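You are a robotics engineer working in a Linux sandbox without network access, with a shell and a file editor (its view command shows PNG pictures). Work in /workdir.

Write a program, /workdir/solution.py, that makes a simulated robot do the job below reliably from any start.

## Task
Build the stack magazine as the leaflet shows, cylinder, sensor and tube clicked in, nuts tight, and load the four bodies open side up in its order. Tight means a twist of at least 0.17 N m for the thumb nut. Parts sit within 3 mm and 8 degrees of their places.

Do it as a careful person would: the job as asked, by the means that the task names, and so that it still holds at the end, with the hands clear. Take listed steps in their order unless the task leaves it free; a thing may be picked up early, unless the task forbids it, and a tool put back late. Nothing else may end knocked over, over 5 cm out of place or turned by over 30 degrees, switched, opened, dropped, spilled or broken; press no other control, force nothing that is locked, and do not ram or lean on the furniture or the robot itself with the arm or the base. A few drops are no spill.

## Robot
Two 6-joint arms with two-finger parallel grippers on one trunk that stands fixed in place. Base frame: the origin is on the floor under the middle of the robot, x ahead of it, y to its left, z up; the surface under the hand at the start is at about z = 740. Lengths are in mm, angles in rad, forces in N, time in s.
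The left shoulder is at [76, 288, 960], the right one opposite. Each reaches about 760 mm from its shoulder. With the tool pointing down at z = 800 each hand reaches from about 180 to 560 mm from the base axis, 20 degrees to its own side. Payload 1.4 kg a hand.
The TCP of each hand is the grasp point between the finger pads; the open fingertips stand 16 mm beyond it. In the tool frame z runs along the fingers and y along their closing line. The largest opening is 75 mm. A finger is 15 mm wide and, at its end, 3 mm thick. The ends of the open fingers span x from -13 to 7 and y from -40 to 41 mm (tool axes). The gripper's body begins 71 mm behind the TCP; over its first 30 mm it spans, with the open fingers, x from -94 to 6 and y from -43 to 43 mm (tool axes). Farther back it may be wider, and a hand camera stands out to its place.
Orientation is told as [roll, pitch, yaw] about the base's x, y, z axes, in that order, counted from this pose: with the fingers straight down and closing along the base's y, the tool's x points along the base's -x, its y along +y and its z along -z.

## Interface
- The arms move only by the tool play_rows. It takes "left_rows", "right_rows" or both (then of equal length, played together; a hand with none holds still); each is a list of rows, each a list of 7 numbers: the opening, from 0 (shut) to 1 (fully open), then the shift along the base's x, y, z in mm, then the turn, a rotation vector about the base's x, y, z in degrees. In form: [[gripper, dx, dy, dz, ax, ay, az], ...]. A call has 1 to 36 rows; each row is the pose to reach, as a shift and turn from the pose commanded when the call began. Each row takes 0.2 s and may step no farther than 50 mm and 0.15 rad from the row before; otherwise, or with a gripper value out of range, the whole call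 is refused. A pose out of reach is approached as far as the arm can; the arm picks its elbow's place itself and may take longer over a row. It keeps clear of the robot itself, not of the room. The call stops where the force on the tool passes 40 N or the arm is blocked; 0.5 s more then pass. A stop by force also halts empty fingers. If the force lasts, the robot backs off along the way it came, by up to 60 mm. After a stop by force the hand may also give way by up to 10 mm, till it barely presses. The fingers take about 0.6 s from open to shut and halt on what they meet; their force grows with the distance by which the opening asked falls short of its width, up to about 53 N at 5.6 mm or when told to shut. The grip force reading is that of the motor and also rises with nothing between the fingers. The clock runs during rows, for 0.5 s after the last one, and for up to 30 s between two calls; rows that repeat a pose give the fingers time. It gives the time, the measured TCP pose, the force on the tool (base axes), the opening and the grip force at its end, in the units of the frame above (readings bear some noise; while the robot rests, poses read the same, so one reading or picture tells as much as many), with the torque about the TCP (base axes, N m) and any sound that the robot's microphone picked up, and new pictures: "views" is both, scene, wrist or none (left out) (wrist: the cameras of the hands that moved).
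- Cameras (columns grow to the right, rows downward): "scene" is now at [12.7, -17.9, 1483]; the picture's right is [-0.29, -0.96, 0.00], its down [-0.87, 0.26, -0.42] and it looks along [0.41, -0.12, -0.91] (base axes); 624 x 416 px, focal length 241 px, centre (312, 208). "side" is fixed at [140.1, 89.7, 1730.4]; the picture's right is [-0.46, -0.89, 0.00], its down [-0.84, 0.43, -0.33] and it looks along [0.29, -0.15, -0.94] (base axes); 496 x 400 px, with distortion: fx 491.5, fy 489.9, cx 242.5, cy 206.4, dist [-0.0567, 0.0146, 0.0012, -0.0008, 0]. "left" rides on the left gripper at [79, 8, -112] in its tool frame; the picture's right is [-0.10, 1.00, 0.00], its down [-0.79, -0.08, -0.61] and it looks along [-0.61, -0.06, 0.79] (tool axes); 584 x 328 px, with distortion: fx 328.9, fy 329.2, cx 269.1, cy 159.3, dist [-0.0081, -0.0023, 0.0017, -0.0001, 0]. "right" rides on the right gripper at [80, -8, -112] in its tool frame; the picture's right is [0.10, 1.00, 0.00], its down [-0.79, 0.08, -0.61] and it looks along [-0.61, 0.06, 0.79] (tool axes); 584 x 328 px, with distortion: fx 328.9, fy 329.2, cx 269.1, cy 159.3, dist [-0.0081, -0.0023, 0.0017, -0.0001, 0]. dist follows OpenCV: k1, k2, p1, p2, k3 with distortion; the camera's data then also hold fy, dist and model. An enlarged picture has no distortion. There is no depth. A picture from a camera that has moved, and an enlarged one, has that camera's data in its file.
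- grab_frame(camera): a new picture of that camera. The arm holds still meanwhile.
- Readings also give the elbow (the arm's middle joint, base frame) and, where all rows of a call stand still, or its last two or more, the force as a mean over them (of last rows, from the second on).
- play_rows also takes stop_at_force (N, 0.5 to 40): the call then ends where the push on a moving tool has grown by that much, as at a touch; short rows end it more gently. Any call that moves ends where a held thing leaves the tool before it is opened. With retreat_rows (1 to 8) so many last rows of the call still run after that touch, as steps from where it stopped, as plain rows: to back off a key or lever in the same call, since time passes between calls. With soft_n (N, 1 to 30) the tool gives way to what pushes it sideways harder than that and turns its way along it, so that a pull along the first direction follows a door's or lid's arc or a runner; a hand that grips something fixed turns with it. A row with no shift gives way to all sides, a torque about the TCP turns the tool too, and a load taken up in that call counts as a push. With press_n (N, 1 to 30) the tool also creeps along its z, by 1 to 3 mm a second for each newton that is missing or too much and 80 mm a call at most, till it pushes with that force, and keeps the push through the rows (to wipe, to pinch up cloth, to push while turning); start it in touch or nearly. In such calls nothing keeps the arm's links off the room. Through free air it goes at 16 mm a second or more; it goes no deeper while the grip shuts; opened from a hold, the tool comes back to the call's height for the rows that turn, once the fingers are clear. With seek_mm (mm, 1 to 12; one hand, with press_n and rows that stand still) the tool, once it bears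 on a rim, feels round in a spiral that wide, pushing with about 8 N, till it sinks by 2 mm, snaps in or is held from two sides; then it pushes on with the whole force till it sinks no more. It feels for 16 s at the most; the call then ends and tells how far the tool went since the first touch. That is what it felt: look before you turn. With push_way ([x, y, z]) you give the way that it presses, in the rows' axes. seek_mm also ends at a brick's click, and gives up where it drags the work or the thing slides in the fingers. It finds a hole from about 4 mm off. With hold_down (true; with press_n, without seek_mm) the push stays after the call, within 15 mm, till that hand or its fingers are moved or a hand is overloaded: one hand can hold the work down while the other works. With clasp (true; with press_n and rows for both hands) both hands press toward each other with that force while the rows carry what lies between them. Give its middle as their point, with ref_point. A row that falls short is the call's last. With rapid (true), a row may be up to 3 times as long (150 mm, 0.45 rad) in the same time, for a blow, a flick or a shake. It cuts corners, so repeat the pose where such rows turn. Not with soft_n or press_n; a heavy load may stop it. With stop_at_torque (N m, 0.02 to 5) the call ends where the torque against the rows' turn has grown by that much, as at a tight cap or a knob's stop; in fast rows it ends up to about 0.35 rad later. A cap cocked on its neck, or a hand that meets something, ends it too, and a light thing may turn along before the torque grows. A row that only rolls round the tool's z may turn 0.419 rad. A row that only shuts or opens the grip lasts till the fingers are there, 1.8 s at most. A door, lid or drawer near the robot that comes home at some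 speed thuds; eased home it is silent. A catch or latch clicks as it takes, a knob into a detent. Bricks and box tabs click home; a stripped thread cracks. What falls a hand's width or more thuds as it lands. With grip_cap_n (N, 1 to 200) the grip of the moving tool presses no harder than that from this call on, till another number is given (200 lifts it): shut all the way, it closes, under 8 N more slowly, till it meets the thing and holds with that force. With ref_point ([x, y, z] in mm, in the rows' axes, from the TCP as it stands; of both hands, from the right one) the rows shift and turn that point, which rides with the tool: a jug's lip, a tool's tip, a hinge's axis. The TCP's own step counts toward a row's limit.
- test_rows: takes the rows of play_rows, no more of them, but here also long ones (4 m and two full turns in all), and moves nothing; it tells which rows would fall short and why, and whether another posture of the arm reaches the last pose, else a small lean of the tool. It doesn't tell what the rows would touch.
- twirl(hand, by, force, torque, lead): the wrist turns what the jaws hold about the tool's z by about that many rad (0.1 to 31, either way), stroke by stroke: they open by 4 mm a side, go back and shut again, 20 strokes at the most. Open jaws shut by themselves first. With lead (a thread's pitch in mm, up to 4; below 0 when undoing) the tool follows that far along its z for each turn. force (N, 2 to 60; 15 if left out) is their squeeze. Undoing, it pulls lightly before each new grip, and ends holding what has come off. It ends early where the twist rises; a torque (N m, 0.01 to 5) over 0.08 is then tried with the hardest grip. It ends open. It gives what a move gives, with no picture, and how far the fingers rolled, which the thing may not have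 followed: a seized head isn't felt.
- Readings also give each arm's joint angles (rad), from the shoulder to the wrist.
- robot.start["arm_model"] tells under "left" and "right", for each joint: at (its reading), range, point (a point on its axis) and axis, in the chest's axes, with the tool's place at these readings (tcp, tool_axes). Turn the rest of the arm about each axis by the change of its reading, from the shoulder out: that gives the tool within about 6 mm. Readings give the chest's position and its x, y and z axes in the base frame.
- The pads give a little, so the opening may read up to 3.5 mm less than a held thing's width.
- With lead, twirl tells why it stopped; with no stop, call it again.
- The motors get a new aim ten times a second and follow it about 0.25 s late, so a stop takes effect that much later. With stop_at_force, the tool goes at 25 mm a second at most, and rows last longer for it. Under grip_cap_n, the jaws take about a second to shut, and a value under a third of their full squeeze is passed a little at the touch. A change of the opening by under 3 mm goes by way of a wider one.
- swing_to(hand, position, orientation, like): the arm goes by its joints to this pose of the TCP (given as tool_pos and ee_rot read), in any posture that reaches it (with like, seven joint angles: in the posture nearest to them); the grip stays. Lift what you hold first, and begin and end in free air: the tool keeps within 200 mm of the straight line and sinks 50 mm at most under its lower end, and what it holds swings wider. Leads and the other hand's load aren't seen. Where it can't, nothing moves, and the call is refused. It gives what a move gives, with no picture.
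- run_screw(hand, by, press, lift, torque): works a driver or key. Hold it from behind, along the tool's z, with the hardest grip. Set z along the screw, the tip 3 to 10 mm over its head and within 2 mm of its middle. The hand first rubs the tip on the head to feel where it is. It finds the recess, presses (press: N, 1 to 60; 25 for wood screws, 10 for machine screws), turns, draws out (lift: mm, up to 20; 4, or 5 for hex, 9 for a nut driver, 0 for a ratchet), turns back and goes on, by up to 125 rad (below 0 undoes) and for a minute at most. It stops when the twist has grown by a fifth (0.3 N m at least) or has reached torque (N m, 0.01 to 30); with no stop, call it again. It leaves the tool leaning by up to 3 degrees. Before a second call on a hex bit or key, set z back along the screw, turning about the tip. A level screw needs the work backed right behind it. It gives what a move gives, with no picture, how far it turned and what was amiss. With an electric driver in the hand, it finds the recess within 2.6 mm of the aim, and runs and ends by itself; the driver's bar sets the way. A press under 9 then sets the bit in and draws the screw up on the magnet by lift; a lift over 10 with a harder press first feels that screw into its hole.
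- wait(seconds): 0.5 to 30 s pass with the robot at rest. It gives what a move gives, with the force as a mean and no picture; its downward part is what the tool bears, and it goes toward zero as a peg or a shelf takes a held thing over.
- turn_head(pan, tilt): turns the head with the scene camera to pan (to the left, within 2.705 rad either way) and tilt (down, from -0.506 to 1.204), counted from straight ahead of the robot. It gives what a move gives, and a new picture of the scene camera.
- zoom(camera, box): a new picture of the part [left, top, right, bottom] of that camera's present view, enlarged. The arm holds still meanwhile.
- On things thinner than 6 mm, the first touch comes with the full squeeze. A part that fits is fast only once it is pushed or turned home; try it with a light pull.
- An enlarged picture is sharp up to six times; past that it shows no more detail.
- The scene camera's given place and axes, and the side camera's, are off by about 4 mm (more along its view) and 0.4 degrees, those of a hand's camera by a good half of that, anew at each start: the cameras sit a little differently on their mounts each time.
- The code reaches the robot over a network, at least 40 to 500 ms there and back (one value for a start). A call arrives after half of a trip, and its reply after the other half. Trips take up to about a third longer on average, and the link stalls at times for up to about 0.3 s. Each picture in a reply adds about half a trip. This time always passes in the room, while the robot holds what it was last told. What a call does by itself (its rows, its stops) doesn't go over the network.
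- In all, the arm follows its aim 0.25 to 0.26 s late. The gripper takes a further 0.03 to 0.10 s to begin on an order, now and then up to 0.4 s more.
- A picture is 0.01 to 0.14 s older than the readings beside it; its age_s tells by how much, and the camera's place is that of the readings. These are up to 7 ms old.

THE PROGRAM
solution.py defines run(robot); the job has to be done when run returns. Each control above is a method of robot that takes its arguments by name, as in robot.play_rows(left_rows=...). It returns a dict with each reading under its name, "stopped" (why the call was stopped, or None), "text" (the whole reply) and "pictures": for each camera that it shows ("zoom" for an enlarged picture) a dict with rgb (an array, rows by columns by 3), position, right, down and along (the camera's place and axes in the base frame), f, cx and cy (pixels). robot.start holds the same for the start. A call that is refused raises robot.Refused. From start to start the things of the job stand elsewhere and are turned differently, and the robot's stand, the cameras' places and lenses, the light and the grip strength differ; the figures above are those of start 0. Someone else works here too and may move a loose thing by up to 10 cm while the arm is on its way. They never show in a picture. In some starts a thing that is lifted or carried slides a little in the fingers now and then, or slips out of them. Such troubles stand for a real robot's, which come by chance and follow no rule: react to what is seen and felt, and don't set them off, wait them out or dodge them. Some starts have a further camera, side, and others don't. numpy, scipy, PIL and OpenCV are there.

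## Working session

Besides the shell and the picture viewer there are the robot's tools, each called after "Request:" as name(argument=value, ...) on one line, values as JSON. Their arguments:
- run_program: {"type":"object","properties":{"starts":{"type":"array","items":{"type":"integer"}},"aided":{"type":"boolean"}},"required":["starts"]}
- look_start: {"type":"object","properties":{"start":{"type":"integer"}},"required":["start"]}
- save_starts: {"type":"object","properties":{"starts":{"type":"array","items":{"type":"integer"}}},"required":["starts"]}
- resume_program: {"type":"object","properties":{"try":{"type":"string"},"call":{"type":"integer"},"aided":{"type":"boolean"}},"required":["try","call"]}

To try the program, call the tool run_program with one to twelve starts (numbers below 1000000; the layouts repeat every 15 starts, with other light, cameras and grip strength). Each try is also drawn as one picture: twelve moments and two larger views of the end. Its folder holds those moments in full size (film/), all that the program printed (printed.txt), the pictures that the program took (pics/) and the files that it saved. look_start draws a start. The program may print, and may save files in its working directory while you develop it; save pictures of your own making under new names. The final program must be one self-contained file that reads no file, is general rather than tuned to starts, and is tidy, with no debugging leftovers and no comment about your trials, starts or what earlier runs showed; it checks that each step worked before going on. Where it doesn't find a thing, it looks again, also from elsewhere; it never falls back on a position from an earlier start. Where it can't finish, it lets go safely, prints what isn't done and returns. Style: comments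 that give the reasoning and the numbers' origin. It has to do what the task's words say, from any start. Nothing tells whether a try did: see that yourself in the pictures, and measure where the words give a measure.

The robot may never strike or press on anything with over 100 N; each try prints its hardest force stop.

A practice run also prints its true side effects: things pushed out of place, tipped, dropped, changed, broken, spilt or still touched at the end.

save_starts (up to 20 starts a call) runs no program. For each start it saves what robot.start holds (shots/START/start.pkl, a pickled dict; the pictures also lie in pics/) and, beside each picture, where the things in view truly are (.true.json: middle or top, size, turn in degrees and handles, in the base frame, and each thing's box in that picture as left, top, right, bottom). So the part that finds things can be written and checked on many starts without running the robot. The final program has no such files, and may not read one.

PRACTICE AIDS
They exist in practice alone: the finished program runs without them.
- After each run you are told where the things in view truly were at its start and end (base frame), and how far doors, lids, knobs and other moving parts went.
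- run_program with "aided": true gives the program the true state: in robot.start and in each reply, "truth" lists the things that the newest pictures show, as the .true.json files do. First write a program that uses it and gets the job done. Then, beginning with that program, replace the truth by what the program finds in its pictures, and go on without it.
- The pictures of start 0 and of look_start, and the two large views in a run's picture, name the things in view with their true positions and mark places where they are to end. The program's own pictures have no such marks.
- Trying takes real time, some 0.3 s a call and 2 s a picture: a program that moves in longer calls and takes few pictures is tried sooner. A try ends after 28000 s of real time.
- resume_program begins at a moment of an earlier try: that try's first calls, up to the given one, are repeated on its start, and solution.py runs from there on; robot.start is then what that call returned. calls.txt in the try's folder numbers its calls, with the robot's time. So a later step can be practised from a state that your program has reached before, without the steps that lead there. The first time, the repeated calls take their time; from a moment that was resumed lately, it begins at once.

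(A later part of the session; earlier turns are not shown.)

```bash
cd /workdir && cat src/80_plan.py src/85_hands.py src/87_fit.py
```

```text
# ---------------------------------------------------------------------------
# Planning: which hand takes a part, how, and by way of which spot on the table.
# ---------------------------------------------------------------------------

PAD = np.array([-1.0, 0.0, 10.0])  # the point of the pads that takes hold, 6 mm from their end
ROOM_TO_TAKE, ROOM_TO_LEAVE = 14.0, 8.0  # how much wider than the part the fingers stand
LEAST_SLACK = 0.05  # rad
STOP_COST = 3.0  # setting a part down on the way counts as much as leaning by 40 degrees twice


class Grips:
    """Ways to hold a part: the tool's poses in the part's frame, each with a width and a cost.

    The hand may lean about its closing line, which is what gives it the reach for far things, and
    take hold a little higher to clear what is beneath. up is the upward direction in the part's
    frame where it is taken; where it is left upright, the hand leans by lean at most.
    """

    def __init__(self, holds, up=EZ, lean=55 * DEG, rises=(0, 1.5, 3, 4.5)):
        tools, widths, costs = [], [], []
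        for (point, axis, width, cost), way, angle in itertools.product(holds, (1, -1), range(-55, 56, 5)):
            y = way * axis
            z = rot(angle * DEG * y) @ -EZ
            if abs(angle) * DEG > lean or up @ z > -np.cos(56 * DEG) or abs(up @ y) > 0.2:
                continue
            axes = np.c_[np.cross(y, z), y, z]
            for rise in rises:
                tools.append(pose(point + rise * unit(up + EZ) - axes @ PAD, axes))
                widths.append(width)
                costs.append(cost + rise / 10)
        self.tools, self.widths, self.costs = np.reshape(tools, (-1, 4, 4)), np.array(widths), np.array(costs)

    def rate(self, arm, places, hover, relief=None, room=0.0):
        """The cost of each grip at each of the part's places: infinite if out of reach or blocked."""
        tools = np.asarray(places)[..., None, :, :] @ self.tools
        slack = np.minimum(arm.slack(tools), arm.slack(pose(hover * EZ) @ tools) + 0.02)
        lean = np.arccos(np.clip(-tools[..., 2, 2], -1, 1))
        costs = np.where(slack > LEAST_SLACK, (lean / (35 * DEG)) ** 2 + 0.06 / np.maximum(slack, 0.01), np.inf)
        costs += arm.dislike(tools)
        for width in set(self.widths) if relief else ():
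            chosen = np.isfinite(costs) & (self.widths == width)
            if chosen.any():
                clear = relief.clearance(tools[chosen], cached_points(min(width + room, FULL_OPENING))) >= 0
                costs[chosen] += np.where(clear, 0, np.inf)
        return costs


class Move:
    """One hand takes a thing with the tool at hold (in the thing's frame) and leaves it at goal."""

    def __init__(self, arm, thing, hold, width, goal, cost):
        self.arm, self.thing, self.hold, self.width, self.goal, self.cost = arm, thing, hold, width, goal, cost
        self.path = [thing.place, goal]


def cheapest(moves):
    return min(filter(None, moves), key=lambda move: move.cost, default=None)


def alike(thing):
    """The poses that a thing may be said to have, all with the same side up."""
    places = thing.place @ thing.kind.spins
    return places[np.linalg.norm(places[:, 2, :3] - places[0, 2, :3], axis=1) < 0.1]


def plan_move(cell, thing, goal, seat=None):
    """The best move of a thing to goal, which is that seat's place or one on the table; or None."""
    here, there = alike(thing), goal @ thing.kind.spins
    up = here[0, 2, :3]
    grips = Grips(seat.holds, up, seat.lean) if seat else Grips(thing.kind.holds, up)
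    reliefs = cell.relief(), cell.relief(without=thing)
    hover, room = (seat.depth + 15, ROOM_TO_LEAVE) if seat else (35, ROOM_TO_TAKE)
    best = None
    for arm in cell.arms if len(grips.tools) else ():
        take = grips.rate(arm, here, 35, reliefs[0], ROOM_TO_TAKE)
        leave = grips.rate(arm, there, hover, reliefs[1], room)
        costs = take.min(0) + leave.min(0) + grips.costs
        k = costs.argmin()
        if costs[k] < (best.cost if best else np.inf):
            spin = inv(thing.place) @ here[take[:, k].argmin()]
            best = Move(arm, thing, spin @ grips.tools[k], grips.widths[k],
                        there[leave[:, k].argmin()] @ inv(spin), costs[k])
    return best


def free_places(cell, thing, lane):
    """Upright poses on the table, by spot and turn, and how much room each leaves round the thing."""
    spots = itertools.product(np.arange(cell.table_front + 25, 570, 25), np.arange(-420, cell.wall - 100, 30))
    places = np.array([flat_pose(x, y, TABLE_Z, 0) for x, y in spots])[:, None] @ KINDS["nut"].spins
    rim = apply(places, thing.shape.corners[::3].tolist() + [(0, 0, 0)])
    ground = Shape(1000)
    if lane is not None:
        ground.prism(lane, TABLE_Z, TABLE_Z + 1, "table")
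    room = Relief(cell.items([thing]) + cell.fixtures + [(ground, pose())]).distance(rim).min(-1)
    room[rim[..., 0].min(-1) < cell.table_front + 15] = 0
    return places[room.max(1) > 20], room[room.max(1) > 20]


def plan_stop(cell, thing, goal, seat, lane=None):
    """The best move of a thing to a free spot, from where it is to go on to goal; or None."""
    places, room = free_places(cell, thing, lane)
    here = alike(thing)
    first = Grips(thing.kind.holds, here[0, 2, :3], rises=(1.5, 4.5))
    second = Grips(seat.holds, EZ, seat.lean, rises=(0,))
    legs, relief = np.full((2, *room.shape), np.inf), cell.relief()
    for arm in cell.arms if len(first.tools) else ():
        take = first.rate(arm, here, 35, relief, ROOM_TO_TAKE).min(0) + first.costs
        leave = second.rate(arm, goal @ thing.kind.spins, seat.depth + 15).min(0) + second.costs
        for leg, grips, end in zip(legs, (first, second), (take, leave)):
            if np.isfinite(end).any():
                np.minimum(leg, (grips.rate(arm, places, 35) + end).min(-1), out=leg)
    # Turns that leave the thing the same needn't be the same for both legs.
    legs = legs.reshape(2, len(places), len(thing.kind.spins), -1).min(2)
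    places, room = places[:, :legs.shape[2]], room[:, :legs.shape[2]]
    # Where one stop won't do, the thing comes nearer to the ground that both hands share.
    nearer = 4 * STOP_COST + np.linalg.norm(places[..., :2, 3] - (cell.table_front, 0), axis=-1) / 50
    costs = legs[0] + np.minimum(legs[1], nearer) + np.where(room > 20, (35 / np.maximum(room, 1)) ** 2, np.inf)
    for k in np.argsort(costs, axis=None)[:12]:
        move = np.isfinite(costs.flat[k]) and plan_move(cell, thing, places.reshape(-1, 4, 4)[k])
        if move:
            move.cost = costs.flat[k] + STOP_COST
            return move
    return None


def lane_of(move):
    """The outline of the ground that a thing and the hand's low parts sweep along a move's path."""
    hand = apply(move.hold, np.vstack(cached_points(move.width + ROOM_TO_TAKE)))
    points = apply(move.path, np.r_[move.thing.shape.corners, hand]).reshape(-1, 3)
    return outline_of(points[points[:, 2] < TABLE_Z + 65])


def in_lane(cell, move):
    """The parts that are in the way of that move, the nearest to the robot first."""
    lane, now = lane_of(move), outline_of(move.thing.corners)
    things = [t for t in cell.loose() if t is not move.thing
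              and beside(lane, t.corners) < min(18, beside(now, t.corners) - 1)]
    return sorted(things, key=lambda t: t.place[0, 3])


def plan_aside(cell, move, base_place):
    """A move of one of the parts that are in another move's way."""
    for thing in in_lane(cell, move):
        seat = next(seat for seat in cell.seats if seat.name == thing.name and not seat.part)
        aside = plan_stop(cell, thing, base_place @ seat.pose, seat, lane_of(move))
        if aside:
            return aside
    raise Trouble(f"no hand can get at the {move.thing.name}")


def plan_step(cell, seat):
    """The next move toward filling a seat, and whether it ends there."""
    goal, things = cell.base.place @ seat.pose, cell.loose(seat.name)
    direct = cheapest(plan_move(cell, thing, goal, seat) for thing in things)
    if direct and direct.cost < STOP_COST + 1.5:
        return direct, True
    move = cheapest([direct] + [plan_stop(cell, thing, goal, seat) for thing in things])
    if move:
        return move, move is direct
    # Neighbours are in the way of the grip that would be the best without them.
    wishes = []
    for thing, arm in itertools.product(things, cell.arms):
        here = alike(thing)
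        grips = Grips(thing.kind.holds, here[0, 2, :3])
        relief = Relief([(t.shape, t.place) for t in cell.things if t is thing or t not in cell.loose()] + cell.fixtures)
        costs = grips.rate(arm, here, 35, relief, ROOM_TO_TAKE) + grips.costs
        wishes += [Move(arm, thing, inv(thing.place) @ here[j] @ grips.tools[k], grips.widths[k], thing.place, costs[j, k])
                   for j, k in np.argwhere(np.isfinite(costs))]
    if not wishes:
        raise Trouble(f"the {seat.name} is out of reach")
    return plan_aside(cell, cheapest(wishes), cell.base.place), False


def nut_slack(cell, places):
    """How well the studs can be reached from straight above, with the base at each of these places."""
    rolls = KINDS["nut"].spins @ pose(axes=DOWN)
    slack = [[arm.slack(places[:, None] @ pose((*stud, STUD_TOP + 20)) @ rolls) for arm in cell.arms] for stud in STUDS]
    return np.sort(slack)[..., -10].max(1).min(0)  # over more than half a turn of the hand


def towed(place, post, way):
    """The base's pose after one post has been pulled by way; it swings in behind like a trailer.

    Its friction against turning acts as if it stood on a ring of 50 mm radius.
    """
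    lever = place[:3, :3] @ (*post, 0)
    angle = wrap(np.arctan2(lever[1], lever[0]) - np.arctan2(way[1], way[0]))
    left = 2 * np.arctan(np.tan(angle / 2) * np.exp(-norm(way) * norm(post) / (50 ** 2 + norm(post) ** 2)))
    return shifted(place, lever + way) @ flat_pose(0, 0, 0, left - angle) @ pose((-post[0], -post[1], 0))


def efforts_at(cell, places):
    """What each part costs with the base at each of these places: as it lies now, and set aside."""
    efforts = {}
    for seat in (seat for seat in cell.seats if not seat.part):
        grips = Grips(seat.holds, EZ, seat.lean, rises=(0,))
        goals = (places @ seat.pose)[:, None] @ KINDS[seat.name].spins
        leave = np.array([grips.rate(arm, goals, seat.depth + 15).min(1) + grips.costs for arm in cell.arms])
        for thing in [t for t in cell.loose(seat.name) if t not in efforts][:1]:
            take = np.array([grips.rate(arm, alike(thing), 35).min(0) for arm in cell.arms])
            stop = leave.min((0, 2)) + STOP_COST + 1
            efforts[thing] = np.minimum((take[:, None] + leave).min((0, 2)), stop), stop
    return efforts


def plan_drag(cell):
    """The drag that brings the base to where the job takes the least effort; None if it may stay."""
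    base = cell.base
    post = min(STUDS, key=lambda post: apply(base.place, (*post, 0))[0])
    ways = np.array([(0, 0, 0), *itertools.product(range(-260, 21, 12), range(-300, 301, 15), [0])], float)
    ways = ways[ways @ base.place[:3, :3] @ (*post, 0) >= 0]  # a trailer can't be pushed
    places = np.array([towed(base.place, post, way) for way in ways])
    corners, fixtures = apply(places, base.shape.corners), Relief(cell.fixtures)
    room = np.minimum(corners[..., 0].min(1) - cell.table_front, fixtures.distance(corners).min(1) - 60)
    # Less is asked of the place where it stands than of one to aim at, as a drag ends a little off.
    spare = np.where(ways.any(1), 1, 0)
    good = (room > -20 + 22 * spare) & (nut_slack(cell, places) > 0.08 + 0.05 * spare)
    ways, places = ways[good], places[good]
    efforts = efforts_at(cell, places)
    moves = [Move(None, base, None, 0, base.place, sum(e[0][0] for e in efforts.values()) - 2)] if good[0] else []
    grips = Grips([hold for hold in base.kind.holds if hold[0][:2] == post], rises=(0,))
    relief = Relief([(t.shape, t.place) for t in cell.things if t not in cell.loose()] + cell.fixtures)
    for arm in cell.arms:
        costs = grips.rate(arm, base.place, 35, relief, ROOM_TO_TAKE) + grips.rate(arm, places, 35)
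        for k in np.flatnonzero(np.isfinite(costs.min(1)) & ways.any(1)):
            move = Move(arm, base, grips.tools[costs[k].argmin()], 16, places[k], costs[k].min())
            count = int(norm(ways[k]) / 20) + 1
            move.path = [towed(base.place, post, ways[k] * step / count) for step in range(count + 1)]
            aside = in_lane(cell, move)
            move.cost += norm(ways[k]) / 100 + sum(e[t in aside][k] for t, e in efforts.items())
            room = fixtures.distance(apply(move.path, base.shape.corners)).min(1)
            if room.min() > min(35, room[0] - 3):  # its far corner swings out toward the leaflet
                moves.append(move)
    if not moves or cheapest(moves).cost == np.inf:
        raise Trouble("there is no way to bring the base within reach")
    return cheapest(moves) if cheapest(moves).arm else None


# ---------------------------------------------------------------------------
# Handling: take a thing, put it down, fit it in.
# ---------------------------------------------------------------------------

LEAST_SUPPORT = 0.4  # true fits find 55 to 100 % of the edges


def look_from(cell, eyes, target):
    """Takes a picture of target from one of these points; gives the arm that did."""
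    (tool, cost), arm = min(((arm.viewpoint(eyes, target), arm) for arm in cell.arms), key=lambda best: best[0][1])
    if cost == np.inf:
        raise Trouble("no hand gets a view")
    arm.travel(tool, look=True)
    return arm


def look_at(cell, thing):
    middle = thing.corners.mean(0)
    return look_from(cell, np.concatenate([middle + r * spokes(EZ, 12) + 190 * EZ for r in (90, 160)]), middle)


def sight(arm, thing):
    """Measures a thing in the hand's newest picture; a second try allows that it was nudged."""
    for _ in range(2):
        fit = arm.fit(arm.view, thing)
        if fit.support > LEAST_SUPPORT:
            arm.believe(fit)
            return
        thing.doubt(6, 5 * DEG)
    raise Trouble(f"the {thing.name} isn't where it was expected")


def take(arm, thing, hold, width):
    """Closes the fingers on a thing, with the tool at hold in the thing's frame."""
    planned, thing.suspect = thing.place, True  # till it has been put down again
    top = apply(planned, thing.shape.corners)[:, 2].max()
    arm.opening = min(width + ROOM_TO_TAKE, FULL_OPENING)
    arm.travel(arm.raised(planned @ hold, max(top - (planned @ hold)[2, 3] + 28, 30)), look=True)
    sight(arm, thing)
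    arm.follow([shifted(thing.place @ hold, 25 * EZ), thing.place @ hold], pace=12, look=True)
    for attempt in range(4):
        sight(arm, thing)
        miss = pose_step(inv(arm.tool) @ thing.place @ hold)
        if norm(miss[:3] / (1.5, 2, 1.2)) < 1 + attempt / 3 and norm(miss[3:]) < 2.5 * DEG:
            break
        arm.settle(thing.place @ hold)
    else:
        raise Trouble(f"the fingers don't get round the {thing.name}")
    arm.open(0)
    if not width - 4.5 < arm.width < width + 2:
        arm.open(width + ROOM_TO_TAKE)
        raise Trouble(f"the fingers didn't close squarely on the {thing.name}")
    # Closing centres the thing between the pads and squares it with them.
    arm.held = thing
    arm.taken = arm.grip = step_pose(miss * [1, 0, 1, 0, 1, 0]) @ inv(hold)


def check_grip(arm):
    """Measures the held thing in a close picture, once as it was taken and once as if it had slid."""
    points = apply(inv(arm.mount) @ arm.grip, arm.held.shape.corners)
    view = arm.close_up(points, 8)
    fit, slid = arm.look_at_held(view, 1), arm.look_at_held(view, 5)
    if slid.support > fit.support + 0.12:
        fit, arm.taken = slid, arm.mount @ slid.place
    if fit.support < 0.35:
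        raise Trouble(f"the {arm.held.name} doesn't lie in the fingers as it should")
    arm.grip = arm.mount @ fit.place


def leave(arm, height):
    """Lets go, rises by height and takes a picture."""
    arm.open(arm.width + 1 + ROOM_TO_LEAVE)
    arm.held = None
    arm.follow([arm.raised(arm.tool, height)], pace=15, look=True)


def put(arm, goal):
    """Sets the held thing down on the table."""
    thing = arm.held
    arm.travel(arm.raised(goal @ inv(arm.grip), 20), look=True)
    check_grip(arm)
    tool = goal @ inv(arm.grip)
    arm.follow([shifted(tool, 12 * EZ), shifted(tool, -0.7 * EZ)], pace=5)
    thing.lay(shifted(goal, ((arm.tool @ arm.grip) - goal)[:3, 3] * [1, 1, 0]), 1.5, 2 * DEG)
    leave(arm, 30)
    sight(arm, thing)
    thing.suspect = False


def set_aside(arm):
    """Lowers the held thing onto the nearest free spot, by touch, as it may lie askew in the fingers."""
    places, room = free_places(arm.cell, arm.held, None)
    tools = places[room > 25] @ inv(arm.grip)
    costs = np.linalg.norm(tools - arm.tool, axis=-2) @ (1, 0, 1, 0.01)
    good = np.minimum(arm.slack(tools), arm.slack(pose(30 * EZ) @ tools)) > LEAST_SLACK
    good &= arm.cell.relief(arm.held).clearance(tools, cached_points(round(arm.width + 10))) > -2
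    tool = tools[np.where(good, costs, np.inf).argmin()] if good.any() else arm.held.place @ inv(arm.grip)
    arm.travel(arm.raised(tool, 30))
    arm.follow([shifted(tool, 18 * EZ)], pace=6)
    arm.press(3, 3)
    leave(arm, 50)


def offset(place, goal, points):
    """How far the worst of these points of a thing at place lies beside its goal."""
    return np.linalg.norm((apply(place, points) - apply(goal, points))[:, :2], axis=1).max()


def line_up(arm, base, seat, points, play):
    """Brings the held thing to seat, in the base's frame, and gives the tool's best pose to aim at.

    Each move ends a little off at random, so later misses are only corrected in part.
    """
    aim = base.place @ seat @ inv(arm.grip)
    for attempt in range(1, 7):
        arm.settle(aim)
        sight(arm, base)
        miss = offset(arm.tool @ arm.grip, base.place @ seat, points)
        aim = between(arm.tool, base.place @ seat @ inv(arm.grip), max(1 / attempt, (miss - 1) / max(miss, 1)))
        if miss < play * (0.7 + 0.3 * attempt):
            return aim
    raise Trouble(f"the {arm.held.name} can't be lined up")


def drag(move):
    """Pulls the base along by a post; of a long way, only the first 100 mm."""
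    arm, base = move.arm, move.thing
    path = move.path if len(move.path) < 9 else move.path[:6]
    take(arm, base, move.hold, move.width)
    arm.held = None  # it stays on the table
    tools = [place @ inv(path[0]) @ arm.tool for place in path[1:]]
    # The soft arm trails its aim by 9 mm under the base's friction.
    lead = 9 * unit((tools[-1] - arm.tool)[:3, 3])
    arm.follow(tools + [shifted(tools[-1], lead)], pace=8)
    arm.play([np.r_[-lead, 0, 0, 0]])
    base.lay(path[-1], 8, 8 * DEG)
    leave(arm, 70)
    sight(arm, base)


# ---------------------------------------------------------------------------
# Fitting the parts in.
# ---------------------------------------------------------------------------

BRIDGE_TOP = 51.9
PITCH = 1.0  # of the studs' M6 thread
# Where to aim beside the seat after a miss, along the camera's view and across it.
SIDESTEPS = ((0, 0), (0, 0), (0.8, 0), (-0.8, 0), (0, 0.7), (0, -0.7), (1.5, 0), (-1.5, 0))


def height_over(arm, place):
    """How far the held part is above that place on the base, by the newest picture."""
    base = arm.cell.base
    base.doubt(0.5, 0.3 * DEG)
    sight(arm, base)
    return (inv(base.place @ place) @ arm.tool @ arm.grip)[2, 3]


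def push_home(arm, seat, place):
    """Pushes the lined-up part down, the harder the surer it is in its guides; tells if it is home."""
    if seat.name.endswith("body"):
        arm.follow([shifted(arm.tool, -6 * EZ)], pace=2, look=True)
        return height_over(arm, place) < 4
    for force in (6, 12, 20, 30) if seat.clicks else (6, 12):
        arm.press(force, 1.6 + seat.depth / 20)
        if seat.clicks and arm.clicked:
            return True
        height = height_over(arm, place)
        if height < 2 and not seat.clicks:
            return True
        if height > seat.depth - 2.2:
            # It stands on the rim, whose height is known. That tells how far it is from the
            # camera, which the picture of a small part leaves open by a millimetre or two.
            ray = unit((arm.grip - arm.mount)[:3, 3])
            sink = arm.tool[2, :3] @ ray
            arm.taken = shifted(arm.grip, ray * np.clip((seat.depth - height) * sink / (sink ** 2 + 0.2), -2, 2))
            return False
    return False


def insert(arm, seat, place):
    """Brings the held part to its place on the base. After a miss it lifts it and tries again."""
    base, thing = arm.cell.base, arm.held
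    points = thing.shape.corners * [1, 1, 0] if len(thing.kind.spins) < ROUND else np.zeros((1, 3))
    arm.travel(base.place @ shifted(place, (seat.depth + 12) * EZ) @ inv(arm.grip), look=True)
    arm.clicked = False
    for along, across in SIDESTEPS:
        check_grip(arm)
        sight(arm, base)
        side = (inv(base.place) @ arm.tool)[:3, 1]
        above = shifted(place, along * np.cross(side, EZ) + across * side + (seat.depth + 3) * EZ)
        aim = line_up(arm, base, above, points, seat.play)
        arm.follow([aim, shifted(aim, -7 * EZ)], pace=1.2)
        if push_home(arm, seat, place):
            return
        # A light pull tells a part that is fast, though no click was heard, from a loose one.
        arm.follow([shifted(arm.tool, 5 * EZ)], pace=2, look=True)
        if seat.clicks and height_over(arm, place) < 1:
            return
        arm.follow([base.place @ shifted(above, 5 * EZ) @ inv(arm.grip)], pace=4, look=True)
    raise Trouble(f"the {thing.name} doesn't go in")


def seated(arm, thing, shift, turn):
    """Measures a fitted part, which may be that far off: its pose on the base, and the fit's support."""
    fit = arm.fit(arm.view, thing, spread(shift, turn))
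    return inv(thing.host.place) @ arm.eye(arm.view)[0] @ fit.place, fit.support


def arc_round(arm, nut):
    """The longest sweep, clockwise and under half a turn, that the upright hand can make round a nut.

    At this height the pads cover the nut all along its way, and their tips clear the bridge by 4 mm.
    """
    point = apply(nut.host.place, (*nut.seat[:2, 3], BRIDGE_TOP + 10))
    out = point - SHOULDERS[arm.name]
    yaws = np.arctan2(out[1], out[0]) + np.arange(2.1, -2.1, -0.13)
    tools = np.array([flat_pose(*point, yaw) for yaw in yaws]) @ pose(-DOWN @ PAD, DOWN)
    free = (arm.slack(tools) > LEAST_SLACK) & (arm.cell.relief(nut).clearance(tools, cached_points(32)) > -1)
    runs = [list(run) for ok, run in itertools.groupby(range(len(free)), free.__getitem__) if ok]
    run = max(runs, key=len, default=[])
    spare = max(len(run) - 27, 0) // 2
    return tools[run[spare:spare + 27]]


def reach_nut(cell, nut, holder):
    """Brings round a nut the fingers that can turn it the farthest; gives that arm.
    holder is the arm that has just put the nut on its stud, if any."""
    arm = max(cell.arms, key=lambda arm: len(arc_round(arm, nut)) * (1.4 if arm is holder else 1)
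              / (1 + arm.dislike(arc_round(arm, nut)[4:5]).sum()))
    if len(arc_round(arm, nut)) < 8:
        raise Trouble("no hand has room to turn the nut")
    if arm is holder:
        return arm
    if holder:
        leave(holder, 45)
    arm.opening = 32
    arm.travel(arm.raised(arc_round(arm, nut)[4], 25), look=True)
    sight(arm, cell.base)
    arm.settle(shifted(arc_round(arm, nut)[4], 14 * EZ))
    sight(arm, cell.base)
    arm.follow([arc_round(arm, nut)[4]], pace=4)
    return arm


def turn_nut(arm, nut, turns, **options):
    """Turns the gripped nut clockwise through these angles; gives the twist that is felt at the end."""
    axis, tool = pose(nut.place[:3, 3]), arm.tool
    tools = [axis @ flat_pose(0, 0, -PITCH * turn / (2 * np.pi), -turn) @ inv(axis) @ tool for turn in turns]
    reply = arm.play([row_to(arm.reading, arm.reading_for(tool)) for tool in tools], **options)
    return reply[arm.name + "_moment"][2]


def tighten(arm, nut):
    """Runs a nut down its stud, stroke by stroke, and pulls it tight.

    Once it bears on the bridge the twist grows by 1 N m for each rad, and at about 0.4 N m the
    pads slip, which spares the thread. The stop at 0.3 N m includes the joints' friction, so a
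    further 0.35 rad follows, and the twist must then stand well over the 0.17 N m asked for.
    """
    base = nut.host
    free = []  # the twist that is felt while the nut runs freely
    for stroke in range(60):
        tools = arc_round(arm, nut)
        if len(tools) < 8:
            raise Trouble(f"the {arm.name} hand has no room to turn the nut")
        here = np.argmin([gap(arm.tool, tool)[1] for tool in tools])
        arm.open(32)
        arm.follow(tools[here::-1], pace=40, look=True)
        for attempt in range(3):
            base.doubt(0.5, 0.3 * DEG)
            sight(arm, base)
            tools = arc_round(arm, nut)
            if norm((arm.tool - tools[0])[:3, 3]) < 3 + attempt:
                break
            arm.settle(tools[0])
        place, support = seated(arm, nut, (0.2, 0.2, 2), 0.5 * DEG)
        arm.open(0)
        if not 18 < arm.width < 24:
            raise Trouble("the fingers didn't close squarely on the nut")
        if support > LEAST_SUPPORT:
            nut.seat = shifted(nut.seat, (place - nut.seat)[2, 3] * EZ)
        start = arm.reading
        twist = turn_nut(arm, nut, 0.13 * np.arange(1, len(tools) - 3), stop_at_torque=0.3)
        stopped = arm.reply["stopped"]
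        nut.seat = shifted(nut.seat, -PITCH * gap(start, arm.reading)[1] / (2 * np.pi) * EZ)
        if nut.seat[2, 3] > BRIDGE_TOP + 0.6:
            free += [] if stopped else [twist]
        elif stopped or nut.seat[2, 3] < BRIDGE_TOP:
            twist = turn_nut(arm, nut, np.minimum(0.05 * np.arange(1, 10), 0.35))
            if twist - np.median(free or [0.06]) > 0.22:
                return leave(arm, 45)
    raise Trouble("the nut doesn't get tight")
```

```bash
cd /workdir && cat src/90_survey.py src/95_job.py
```

```text
# ---------------------------------------------------------------------------
# The survey: what lies where on the table, and what the leaflet asks for.
# ---------------------------------------------------------------------------

# How each material differs from the table round it, as mean and deviation: in the logarithm of
# its brightness, of red over green and of blue over green. Shadows hardly change the last two.
LOOKS = {
    "table": ((-0.08, 0.2), (0, 0.012), (0, 0.011)), "white": ((0, 0.25), (0, 0.012), (0.031, 0.011)),
    "metal": ((-0.25, 0.35), (-0.04, 0.025), (0.1, 0.03)), "black": ((-1.6, 0.4), (-0.04, 0.04), (0.14, 0.06)),
    "yellow": ((-0.8, 0.5), (0.17, 0.05), (-1.1, 0.35)), "brass": ((-0.65, 0.3), (0.09, 0.03), (-0.39, 0.08)),
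    "blue": ((-0.65, 0.2), (-0.35, 0.13), (0.55, 0.13)), "red": ((-0.77, 0.3), (0.29, 0.07), (-0.18, 0.16)),
    "purple": ((-1.1, 0.5), (0.37, 0.15), (0.75, 0.25)), "teal": ((-1.1, 0.5), (-0.9, 0.35), (0.04, 0.04)),
    "clear": ((-0.45, 0.2), (-0.27, 0.08), (0.26, 0.09)),
}
LEAST_MATCH, SURE_MATCH = 0.6, 0.78  # shares of a thing's picture that look as expected


class Scene:
    """A picture of the table, with the chance of each material at every second pixel."""

    def __init__(self, camera, view):
        self.camera, self.view, self.eye = camera, view, camera.eye(view)[0]
        self.grid = np.stack(np.meshgrid(*(np.arange(0.0, n, 2) for n in view.size)), -1)
        self.ground = self.on_level(self.grid, TABLE_Z)
        r, g, b = np.moveaxis(np.log(cv2.GaussianBlur(view.rgb, (0, 0), 1.0)[::2, ::2] + 8), -1, 0)
        looks = np.stack([(r + g + b) / 3, r - g, b - g], -1)
        # The table fills most of the middle. From there a smooth fit follows the light across it.
        u, v = np.moveaxis(self.grid / view.size - 0.5, -1, 0)
        terms = np.stack([u ** 0, u, v, u * u, u * v, v * v], -1)
        self.claimed = np.isfinite(cast(camera.own_items(), view.rays(self.grid).reshape(-1, 3))[0]).reshape(u.shape)
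        x, y = np.moveaxis(self.ground[..., :2], -1, 0)
        middle = ~self.claimed & (x > (camera.cell.table_front or 350)) & (x < 640) & (np.abs(y) < 400)
        if middle.mean() < 0.02:
            raise Trouble("the picture shows too little of the table")
        rest = looks - np.median(looks[middle], 0)
        for region in (middle, x < 800, x < 800):
            bare = region & ~self.claimed & (np.abs(rest) < (0.25, 0.018, 0.018)).all(-1)
            rest = looks - terms @ np.linalg.lstsq(terms[bare][::7], looks[bare][::7], rcond=None)[0]
        self.chances = np.zeros((len(MATERIALS), *u.shape), np.float32)
        for name, look in LOOKS.items():
            mean, deviation = np.transpose(look)
            square = (((rest - mean) / deviation) ** 2).sum(-1)
            self.chances[MATERIALS.index(name)] = (1 + square / 8) ** -6 / deviation.prod() ** 0.5
        self.chances /= self.chances.sum(0) + 0.2  # the rest is for what looks like none of them
        self.chances[LABEL] = self.chances[METAL]  # they have the same hue
        self.chances[HOLE] = np.clip(-0.5 - rest[..., 0], 0, 1)  # dark, of any hue
        # Pixels on an edge are mixed, so each counts half as the best of its neighbours.
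        self.chances = (self.chances + ndimage.maximum_filter(self.chances, (1, 3, 3))) / 2

    def on_level(self, pixels, z):
        rays = self.view.rays(pixels) @ self.eye[:3, :3].T
        return self.eye[:3, 3] + rays * (z - self.eye[2, 3]) / np.minimum(rays[..., 2:], -0.01)

    def pixels(self, points):
        return self.view.project(apply(inv(self.eye), points))

    def chance(self, points, materials):
        """The chance that these points show those materials; under even where they can't be seen."""
        pixels = self.pixels(points)
        x, y = np.moveaxis(np.rint(np.clip(pixels, 0, self.view.size - 2) / 2).astype(int), -1, 0)
        return np.where(self.view.inside(pixels) & ~self.claimed[y, x], self.chances[materials, y, x], 0.45)

    def claim(self, points, materials):
        """Notes that these materials, within the outline of the points, are accounted for."""
        hull = np.zeros(self.claimed.shape, np.uint8)
        cv2.fillConvexPoly(hull, np.int32(outline_of(self.pixels(points)) / 2), 1)
        self.claimed |= ndimage.binary_dilation(hull, iterations=2) & (self.chances[materials].sum(0) > 0.2)

    def claim_thing(self, thing):
        parts = self.camera.cell.parts_of(thing)
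        self.claim(np.concatenate([apply(thing.place @ p, shape.corners) for shape, p in parts]), materials_of(parts))

    def blobs(self, materials, size, height, count):
        """The spots on the table that most look like a patch of these materials, size mm across."""
        scale = self.view.f[0] / 2 / np.median(np.linalg.norm(self.ground - self.eye[:3, 3], axis=-1))
        cell, (x, y) = self.camera.cell, np.moveaxis(self.ground[..., :2], -1, 0)
        free = ~self.claimed & (x > cell.table_front) & (x < 900) & (y > -600) & (y < cell.wall)
        blob = cv2.GaussianBlur(self.chances[materials].sum(0) * free, (0, 0), size * scale / 4)
        blob *= cv2.blur(np.maximum(self.chances[TABLE], self.claimed), (int(2 * size * scale),) * 2)  # not on the robot
        peaks = (blob == ndimage.maximum_filter(blob, int(size * scale / 2) + 3)) & (blob > 0.05)
        best = self.grid[peaks][np.argsort(-blob[peaks])[:count]]
        return self.on_level(best, TABLE_Z + height / 2) - height / 2 * EZ

    def template(self, parts, place):
        """What should show on a thing at place and in a 5 mm rim round it: points in its frame,
        their materials, and weights that give small marks a say. parts are its shapes and poses."""
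        corners = np.concatenate([apply(place @ p, shape.corners) for shape, p in parts])
        pixels = self.pixels(corners)
        rim = 5 * self.view.f[0] / norm(place[:3, 3] - self.eye[:3, 3])
        low, high = pixels.min(0) - rim, pixels.max(0) + rim
        pitch = np.sqrt((high - low).prod() / 900)
        grid = np.stack(np.meshgrid(*(np.arange(a, b, pitch) for a, b in zip(low, high))), -1)
        rays = self.view.rays(grid).reshape(-1, 3)
        depth, _, materials = cast([(shape, inv(self.eye) @ place @ p) for shape, p in parts], rays)
        hit = np.isfinite(depth)
        points = self.on_level(grid, TABLE_Z).reshape(-1, 3)
        points[hit] = apply(self.eye, rays[hit] * depth[hit, None])
        keep = (ndimage.distance_transform_edt(~hit.reshape(grid.shape[:2])) <= max(rim / pitch, 1)).ravel()
        weights = np.bincount(materials[keep])[materials[keep]] ** -0.4
        return apply(inv(place), points[keep]), materials[keep], weights / weights.sum()

    def match(self, template, place, reach=0.0):
        """The best match of a template within reach of place: the share that fits, and the pose."""
        points, materials, weights = template
        steps = np.array(list(itertools.product(np.linspace(-1, 1, 7), repeat=2)))
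        for span in (reach, reach / 3, reach / 9):
            shifts = np.insert(steps * span, 2, 0, 1)
            shares = self.chance(apply(place, points) + shifts[:, None], materials) @ weights
            place = shifted(place, shifts[shares.argmax()])
        return shares.max(), place


def best_match(matches):
    return max(matches, key=lambda match: match[0], default=(0.0, None))


def find_table(scene):
    """The x of the table's front edge and the y of the wall at its left end."""
    xs, ys = np.arange(200, 950, 2), np.arange(-300, 620, 2)
    bare = scene.chance(np.stack(np.meshgrid(xs, ys, [TABLE_Z]), -1)[:, :, 0], TABLE) > 0.6
    return xs[np.argmax(bare[ys < 300].mean(0) > 0.3)], ys[bare[:, xs > 550].mean(1) > 0.1].max(initial=400)


def on_leaflet(right, up):
    """A point of the A3 leaflet, from the middle of its lower edge; it leans back by 30 degrees."""
    return right, up * np.cos(60 * DEG), up * np.sin(60 * DEG)


def in_step(step, left, down):
    """A point of a step's box, from its top right corner. The boxes are 80 by 87.3 mm, five in a row."""
    row, column = divmod(step - 1, 5)
    return on_leaflet(80 * column - 120 - left, 269 - 87.3 * row - down)


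def read_leaflet(scene):
    """The leaflet's pose and the colours of the bodies in its steps 8 to 11; None if it can't be read."""
    marks = [(on_leaflet(right, up), "white") for right in range(-205, 206, 41) for up in (6, 291)]
    marks += [(on_leaflet(right, up), "white") for right in (-205, 205) for up in range(30, 290, 30)]
    marks += [((right, -out, 0), "table") for right in range(-205, 206, 41) for out in (8, 20)]
    marks += [(on_leaflet(right, up), "table") for right in (-230, -217, 217, 230) for up in (20, 50, 80)]
    for step, (left, down) in itertools.product(range(1, 12), ((21, 3), (24, 3), (21, 6), (24, 6))):
        marks += [(in_step(step, left, down), "metal"), (in_step(step, left + 10, down), "white")]  # the pale blue inset
    marks += [(in_step(4, 10, 9), "yellow"), (in_step(6, 10, 9), "brass")] * 4
    points, materials = np.array([mark[0] for mark in marks]), np.array([MATERIALS.index(mark[1]) for mark in marks])
    template = points, materials, np.full(len(marks), 1 / len(marks))
    starts = itertools.product(range(560, 900, 30), range(-240, 241, 30), np.arange(-125, -54, 5) * DEG)
    starts = np.array([flat_pose(x, y, TABLE_Z, yaw) for x, y, yaw in starts])
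    starts = starts[np.argsort(-scene.chance(apply(starts, points), materials).mean(1))[:25]]
    share, place = best_match(scene.match(template, start @ flat_pose(0, 0, 0, turn * DEG), 18)
                              for start in starts for turn in (-1.7, 0, 1.7))
    share, place = best_match(scene.match(template, place @ flat_pose(0, 0, 0, turn * DEG), 6) for turn in np.arange(-4, 4.1, 0.5))
    # A body fills about half of these 18 mm squares.
    icons = [[in_step(step, left, down) for left in range(1, 20, 2) for down in range(0, 19, 2)] for step in (8, 9, 10, 11)]
    votes = np.array([scene.chance(apply(place, icons), MATERIALS.index(colour)).mean(1) for colour in BODY_COLOURS])
    if share < LEAST_MATCH or votes.max(0).min() < 0.2:
        return None
    return place, [BODY_COLOURS[k] for k in votes.argmax(0)]


def easel_shape():
    """The leaflet's stand, as steps that hem it in with 5 mm to spare."""
    s = Shape(500)
    for k in range(8):
        s.box((-215, 215), (19 * k - 5, 200), (0, 33.5 * (k + 1)), "white")
    return s


def materials_of(parts):
    return list({solid.material for shape, _ in parts for solid in shape.solids})


def search(scene, thing, rest):
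    """The best match for a thing in that attitude anywhere in a scene: its share and its pose."""
    parts, kind = scene.camera.cell.parts_of(thing), thing.kind
    size = max(1.5 * kind.radius, kind.height)
    yaws = np.arange(0, 2 * np.pi / (len(kind.spins) if abs(rest[2, 2]) > 0.9 else 1) - 0.01, 20 * DEG)
    places = [flat_pose(*spot, yaw) @ rest for spot in scene.blobs(materials_of(parts), size, kind.height, 5) for yaw in yaws]
    matches = sorted((scene.match(scene.template(parts, place), place, 0.3 * size) for place in places), key=lambda m: -m[0])
    places = [pose(place[:3, 3], rot(turn * DEG * EZ) @ place[:3, :3]) for _, place in matches[:3] for turn in range(-12, 13, 4)]
    return best_match(scene.match(scene.template(parts, place), place, 4) for place in places)


def locate(scene, thing, matches):
    """Measures a thing at the best of these matches, if its edges bear that out too."""
    fits = []
    for share, place in matches:
        if share > LEAST_MATCH:
            # The place is as unsure as the camera's own, but in this picture it is right to a few mm.
            thing.lay(place, 25, 15 * DEG)
            fit = scene.camera.fit(scene.view, thing, doubt=7)
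            if fit.support > LEAST_SUPPORT:
                odds = 0 if place[2, 2] > 0.9 else 0.08 if thing.suspect else 0.25  # against its having tumbled
                fits.append((share + fit.support / 2 - odds, place, fit))
    thing.lost = True
    if fits:
        _, place, fit = best_match(fits)
        thing.lay(place, 25, 15 * DEG)
        scene.camera.believe(fit)
        scene.claim_thing(thing)


def locate_lost(scene):
    """Seeks the lost things in a scene. Large ones come first, as they hold likenesses of small
    ones. Those that match less well when upright come last, and may have tumbled."""
    cell = scene.camera.cell
    scene.claim(apply(cell.fixtures[0][1], cell.fixtures[0][0].corners), np.arange(1, len(MATERIALS)))
    unsure = []
    for thing in sorted((t for t in cell.things if not t.host), key=lambda t: (t.lost, -t.kind.radius)):
        if not thing.lost:
            scene.claim_thing(thing)
            continue
        match = search(scene, thing, pose())
        locate(scene, thing, [match] if match[0] > SURE_MATCH or thing is cell.base else [])
        unsure += [(match[0], thing)] * thing.lost
    for _, thing in sorted(unsure, key=lambda pair: -pair[0]):
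        locate(scene, thing, [search(scene, thing, rest) for rest in thing.kind.rests])


def learn_room(scene):
    """Notes the table's bounds and the leaflet, and from that the parts to look for."""
    cell, leaflet = scene.camera.cell, read_leaflet(scene)
    if not leaflet:
        raise Trouble("the leaflet can't be read")
    cell.table_front, cell.wall = find_table(scene)
    wall = Shape(1000)
    wall.box((0, 1100), (cell.wall - 5, 800), (0, 900), "white")
    cell.fixtures = [(easel_shape(), leaflet[0]), (wall, pose(TABLE_Z * EZ))]
    cell.seats = seats_for(leaflet[1])
    cell.things = [Thing(cell.belief, name) for name in ("base", *(seat.name for seat in cell.seats))]
    cell.base = cell.things[0]


def survey(cell, pan):
    """Finds all loose things anew. What the head doesn't see, the hands look for from close by."""
    for arm in cell.arms:
        arm.park()
    scene = Scene(cell.head, cell.head.mosaic(pan))
    if not cell.seats:
        learn_room(scene)
    for thing in cell.things:
        thing.lost = not thing.host
    locate_lost(scene)
    calibrate(cell)
    for thing in cell.loose():
        if thing.suspect or tilt_of(thing.place) > 0.5:
            inspect(cell, thing)
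    for y, x in itertools.product((300, 100, -130, -360), (cell.table_front + 90, 560)):
        if any(thing.lost for thing in cell.things):
            arm = cell.arms[y < 0]
            arm.travel(arm.vantage(np.array([x, y, TABLE_Z]), 0, 170), look=True)
            locate_lost(Scene(arm, arm.view))


def inspect(cell, thing):
    """Tells from close by how a thing lies; from the head, some attitudes look much alike."""
    arm = look_at(cell, thing)
    scene = Scene(arm, arm.view)
    for other in cell.things:
        if other is not thing and not (other.lost or other.host):
            scene.claim_thing(other)
    locate(scene, thing, [search(scene, thing, rest) for rest in thing.kind.rests])
    thing.suspect = thing.lost


def calibrate(cell):
    """Shows the base to each hand from three sides, which tells most of the arm's errors."""
    for arm in cell.arms:
        if not arm.calibrated and not cell.base.lost:
            for roll, height in ((0, 150), (1.2, 130), (-1.2, 130)):
                arm.travel(arm.vantage(cell.base.place[:3, 3], roll, height), look=True)
                if arm.mount is arm.given_mount:
                    arm.find_fingers()
                sight(arm, cell.base)
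            arm.calibrated = True


def find_window(cell, sensor):
    """Tells the sensor's front from its back, by a hand's picture of one of its broad sides."""
    middle = apply(sensor.place, (0, 0, 21))
    eyes = np.concatenate([middle + radius * spokes(EZ, 16) + 170 * EZ for radius in (130, 200, 270)])
    arm = look_from(cell, eyes[np.abs(unit(eyes - middle) @ sensor.place[:3, 1]) > 0.4], middle)
    sight(arm, sensor)
    side = np.sign(apply(inv(sensor.place), arm.eye(arm.view)[0][:3, 3])[1])
    points = apply(sensor.place, [(x, 8 * side, z) for x in (-3, 0, 3) for z in (20, 23, 26)])
    red, yellow = Scene(arm, arm.view).chance(points, [[MATERIALS.index("red")], [MATERIALS.index("yellow")]]).mean(1)
    if abs(red - yellow) < 0.3:
        raise Trouble("the sensor's window can't be made out")
    if (red > yellow) == (side > 0):
        sensor.rest = sensor.rest @ flat_pose(0, 0, 0, np.pi)


# ---------------------------------------------------------------------------
# The job: the leaflet's steps in their order, each one checked.
# ---------------------------------------------------------------------------

def relocate(move):
    take(move.arm, move.thing, move.hold, move.width)
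    put(move.arm, move.goal)


def bring_base(cell):
    """Drags the base to where the hands can work on it, after clearing the way."""
    for _ in range(14):
        move = plan_drag(cell)
        if not move:
            return
        if in_lane(cell, move):
            relocate(plan_aside(cell, move, move.goal))
        else:
            drag(move)
    raise Trouble("the base doesn't get to a good place")


def fill(cell, seat):
    """Brings a part to its seat, by way of the table if one grip won't do; gives the arm."""
    if not cell.loose(seat.name):
        raise Trouble(f"the {seat.name} can't be found")
    facing_known = seat.name != "sensor"
    for _ in range(6):
        if not facing_known and tilt_of(cell.loose("sensor")[0].place) < 0.5:
            find_window(cell, cell.loose("sensor")[0])
            facing_known = True
        move, ends_there = plan_step(cell, seat)
        if ends_there:
            arm, place = move.arm, inv(cell.base.place) @ move.goal
            take(arm, move.thing, move.hold, move.width)
            insert(arm, seat, place)
            if seat.name == "pusher":  # against its stop, where its hole meets the cylinder's pin
                arm.follow([shifted(arm.tool, 5 * cell.base.place[:3, 0])], pace=1)
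                place = shifted(place, 1.5 * EX)
            seat.part, move.thing.host, move.thing.seat = move.thing, cell.base, place
            arm.held = None
            if seat.name != "nut":
                leave(arm, 45)
            return arm
        relocate(move)
    raise Trouble(f"the {seat.name} can't be brought to its place")


def confirm(cell, arm, seat):
    """Checks by pictures, from up to three sides, that a part sits where it should. If it doesn't,
    it counts as loose again."""
    thing, base = seat.part, cell.base
    for _ in range(3):
        arm = arm or look_at(cell, thing)
        base.doubt(0.5, 0.3 * DEG)
        sight(arm, base)
        place, support = seated(arm, thing, 1.5, 1.5 * DEG)
        shift, turn = gap(thing.seat, place)
        if support > LEAST_SUPPORT and shift < 2.5 and turn < 4 * DEG:
            return
        arm.mishaps.append(arm.tool)
        arm = None
    seat.part = None
    thing.lay(base.place @ place, 2, 2 * DEG)
    raise Trouble(f"the {thing.name} doesn't sit as it should")


def confirm_body(cell, seat):
    """Checks, by a look down the tube, that a body has dropped onto the ones before it."""
    thing, base = seat.part, cell.base
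    below = sum(s.done for s in cell.seats if s.name.endswith("body"))
    bottom = pose((*seat.pose[:2, 3], 12.5 + 25 * below))
    for _ in range(3):
        rim = apply(base.place @ seat.pose, 10 * EZ)
        arm = look_from(cell, rim + np.array([(0, 0, 0), *(10 * spokes(EZ, 8)), *(20 * spokes(EZ, 8))]) + 170 * EZ, rim)
        sight(arm, base)
        view = arm.close_up(apply(inv(arm.eye(arm.view)[0]), rim + 24 * spokes(EZ, 8)), 10)
        found = []  # its size in the picture tells how high it is
        for height in range(0, 105 - 25 * below, 12):
            thing.seat = shifted(bottom, height * EZ)
            fit = arm.fit(view, thing, spread((1.5, 1.5, 5), 1 * DEG), doubt=5)
            found.append((fit.support, (inv(base.place @ bottom) @ arm.eye(view)[0] @ fit.place)[2, 3]))
        thing.seat = bottom
        support, height = max(found)
        if support > LEAST_SUPPORT and abs(height) < 8:
            return
        arm.mishaps.append(arm.tool)
    raise Trouble(f"the {thing.name} isn't seen on the stack")


def work(cell, attempt):
    """Looks at the table and goes on from the first step that isn't done."""
    survey(cell, pan=(0.0, 0.2, -0.2)[attempt % 3])
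    if cell.base.lost:
        raise Trouble("the base can't be found")
    if not any(seat.part for seat in cell.seats if seat.name == "bridge"):  # it covers the base's handles
        bring_base(cell)
    for seat in cell.seats:
        if seat.done:
            continue
        arm = None if seat.part else fill(cell, seat)
        if seat.name == "nut":
            tighten(reach_nut(cell, seat.part, arm), seat.part)
        elif seat.name.endswith("body"):
            confirm_body(cell, seat)
        else:
            confirm(cell, arm, seat)
        seat.done = True


def let_go(arm):
    """Frees a hand after a trouble: it sets down what it still holds, and rises."""
    thing = arm.held
    if thing and arm.width > 4:
        arm.follow([arm.raised(arm.tool, 30)], pace=8)
        set_aside(arm)
    elif arm.tool[2, 3] < TABLE_Z + 160:
        leave(arm, 50)
    arm.held = None


def run(robot):
    cell = Cell(robot)
    for arm in cell.arms:
        arm.find_fingers()
    failures = []  # how many steps were done at each trouble
    while len(failures) < 20 and failures[-6:].count(sum(seat.done for seat in cell.seats)) < 6:
        try:
            for arm in cell.arms if failures else ():
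                let_go(arm)
            work(cell, failures.count(sum(seat.done for seat in cell.seats)))
            for arm in cell.arms:
                arm.park()
            print("The stack magazine is built and loaded.")
            return
        except (Trouble, robot.Refused) as trouble:
            print(f"Trouble: {trouble}.")
            failures.append(sum(seat.done for seat in cell.seats))
            for arm in cell.arms:
                arm.mishaps += [] if arm.errand is PARKS[arm.name] else [arm.errand]
    for arm in cell.arms:
        with contextlib.suppress(Trouble, robot.Refused):
            let_go(arm)
            arm.park()
    print("Not done:", ", ".join(seat.name for seat in cell.seats if not seat.done) or "any step")
```

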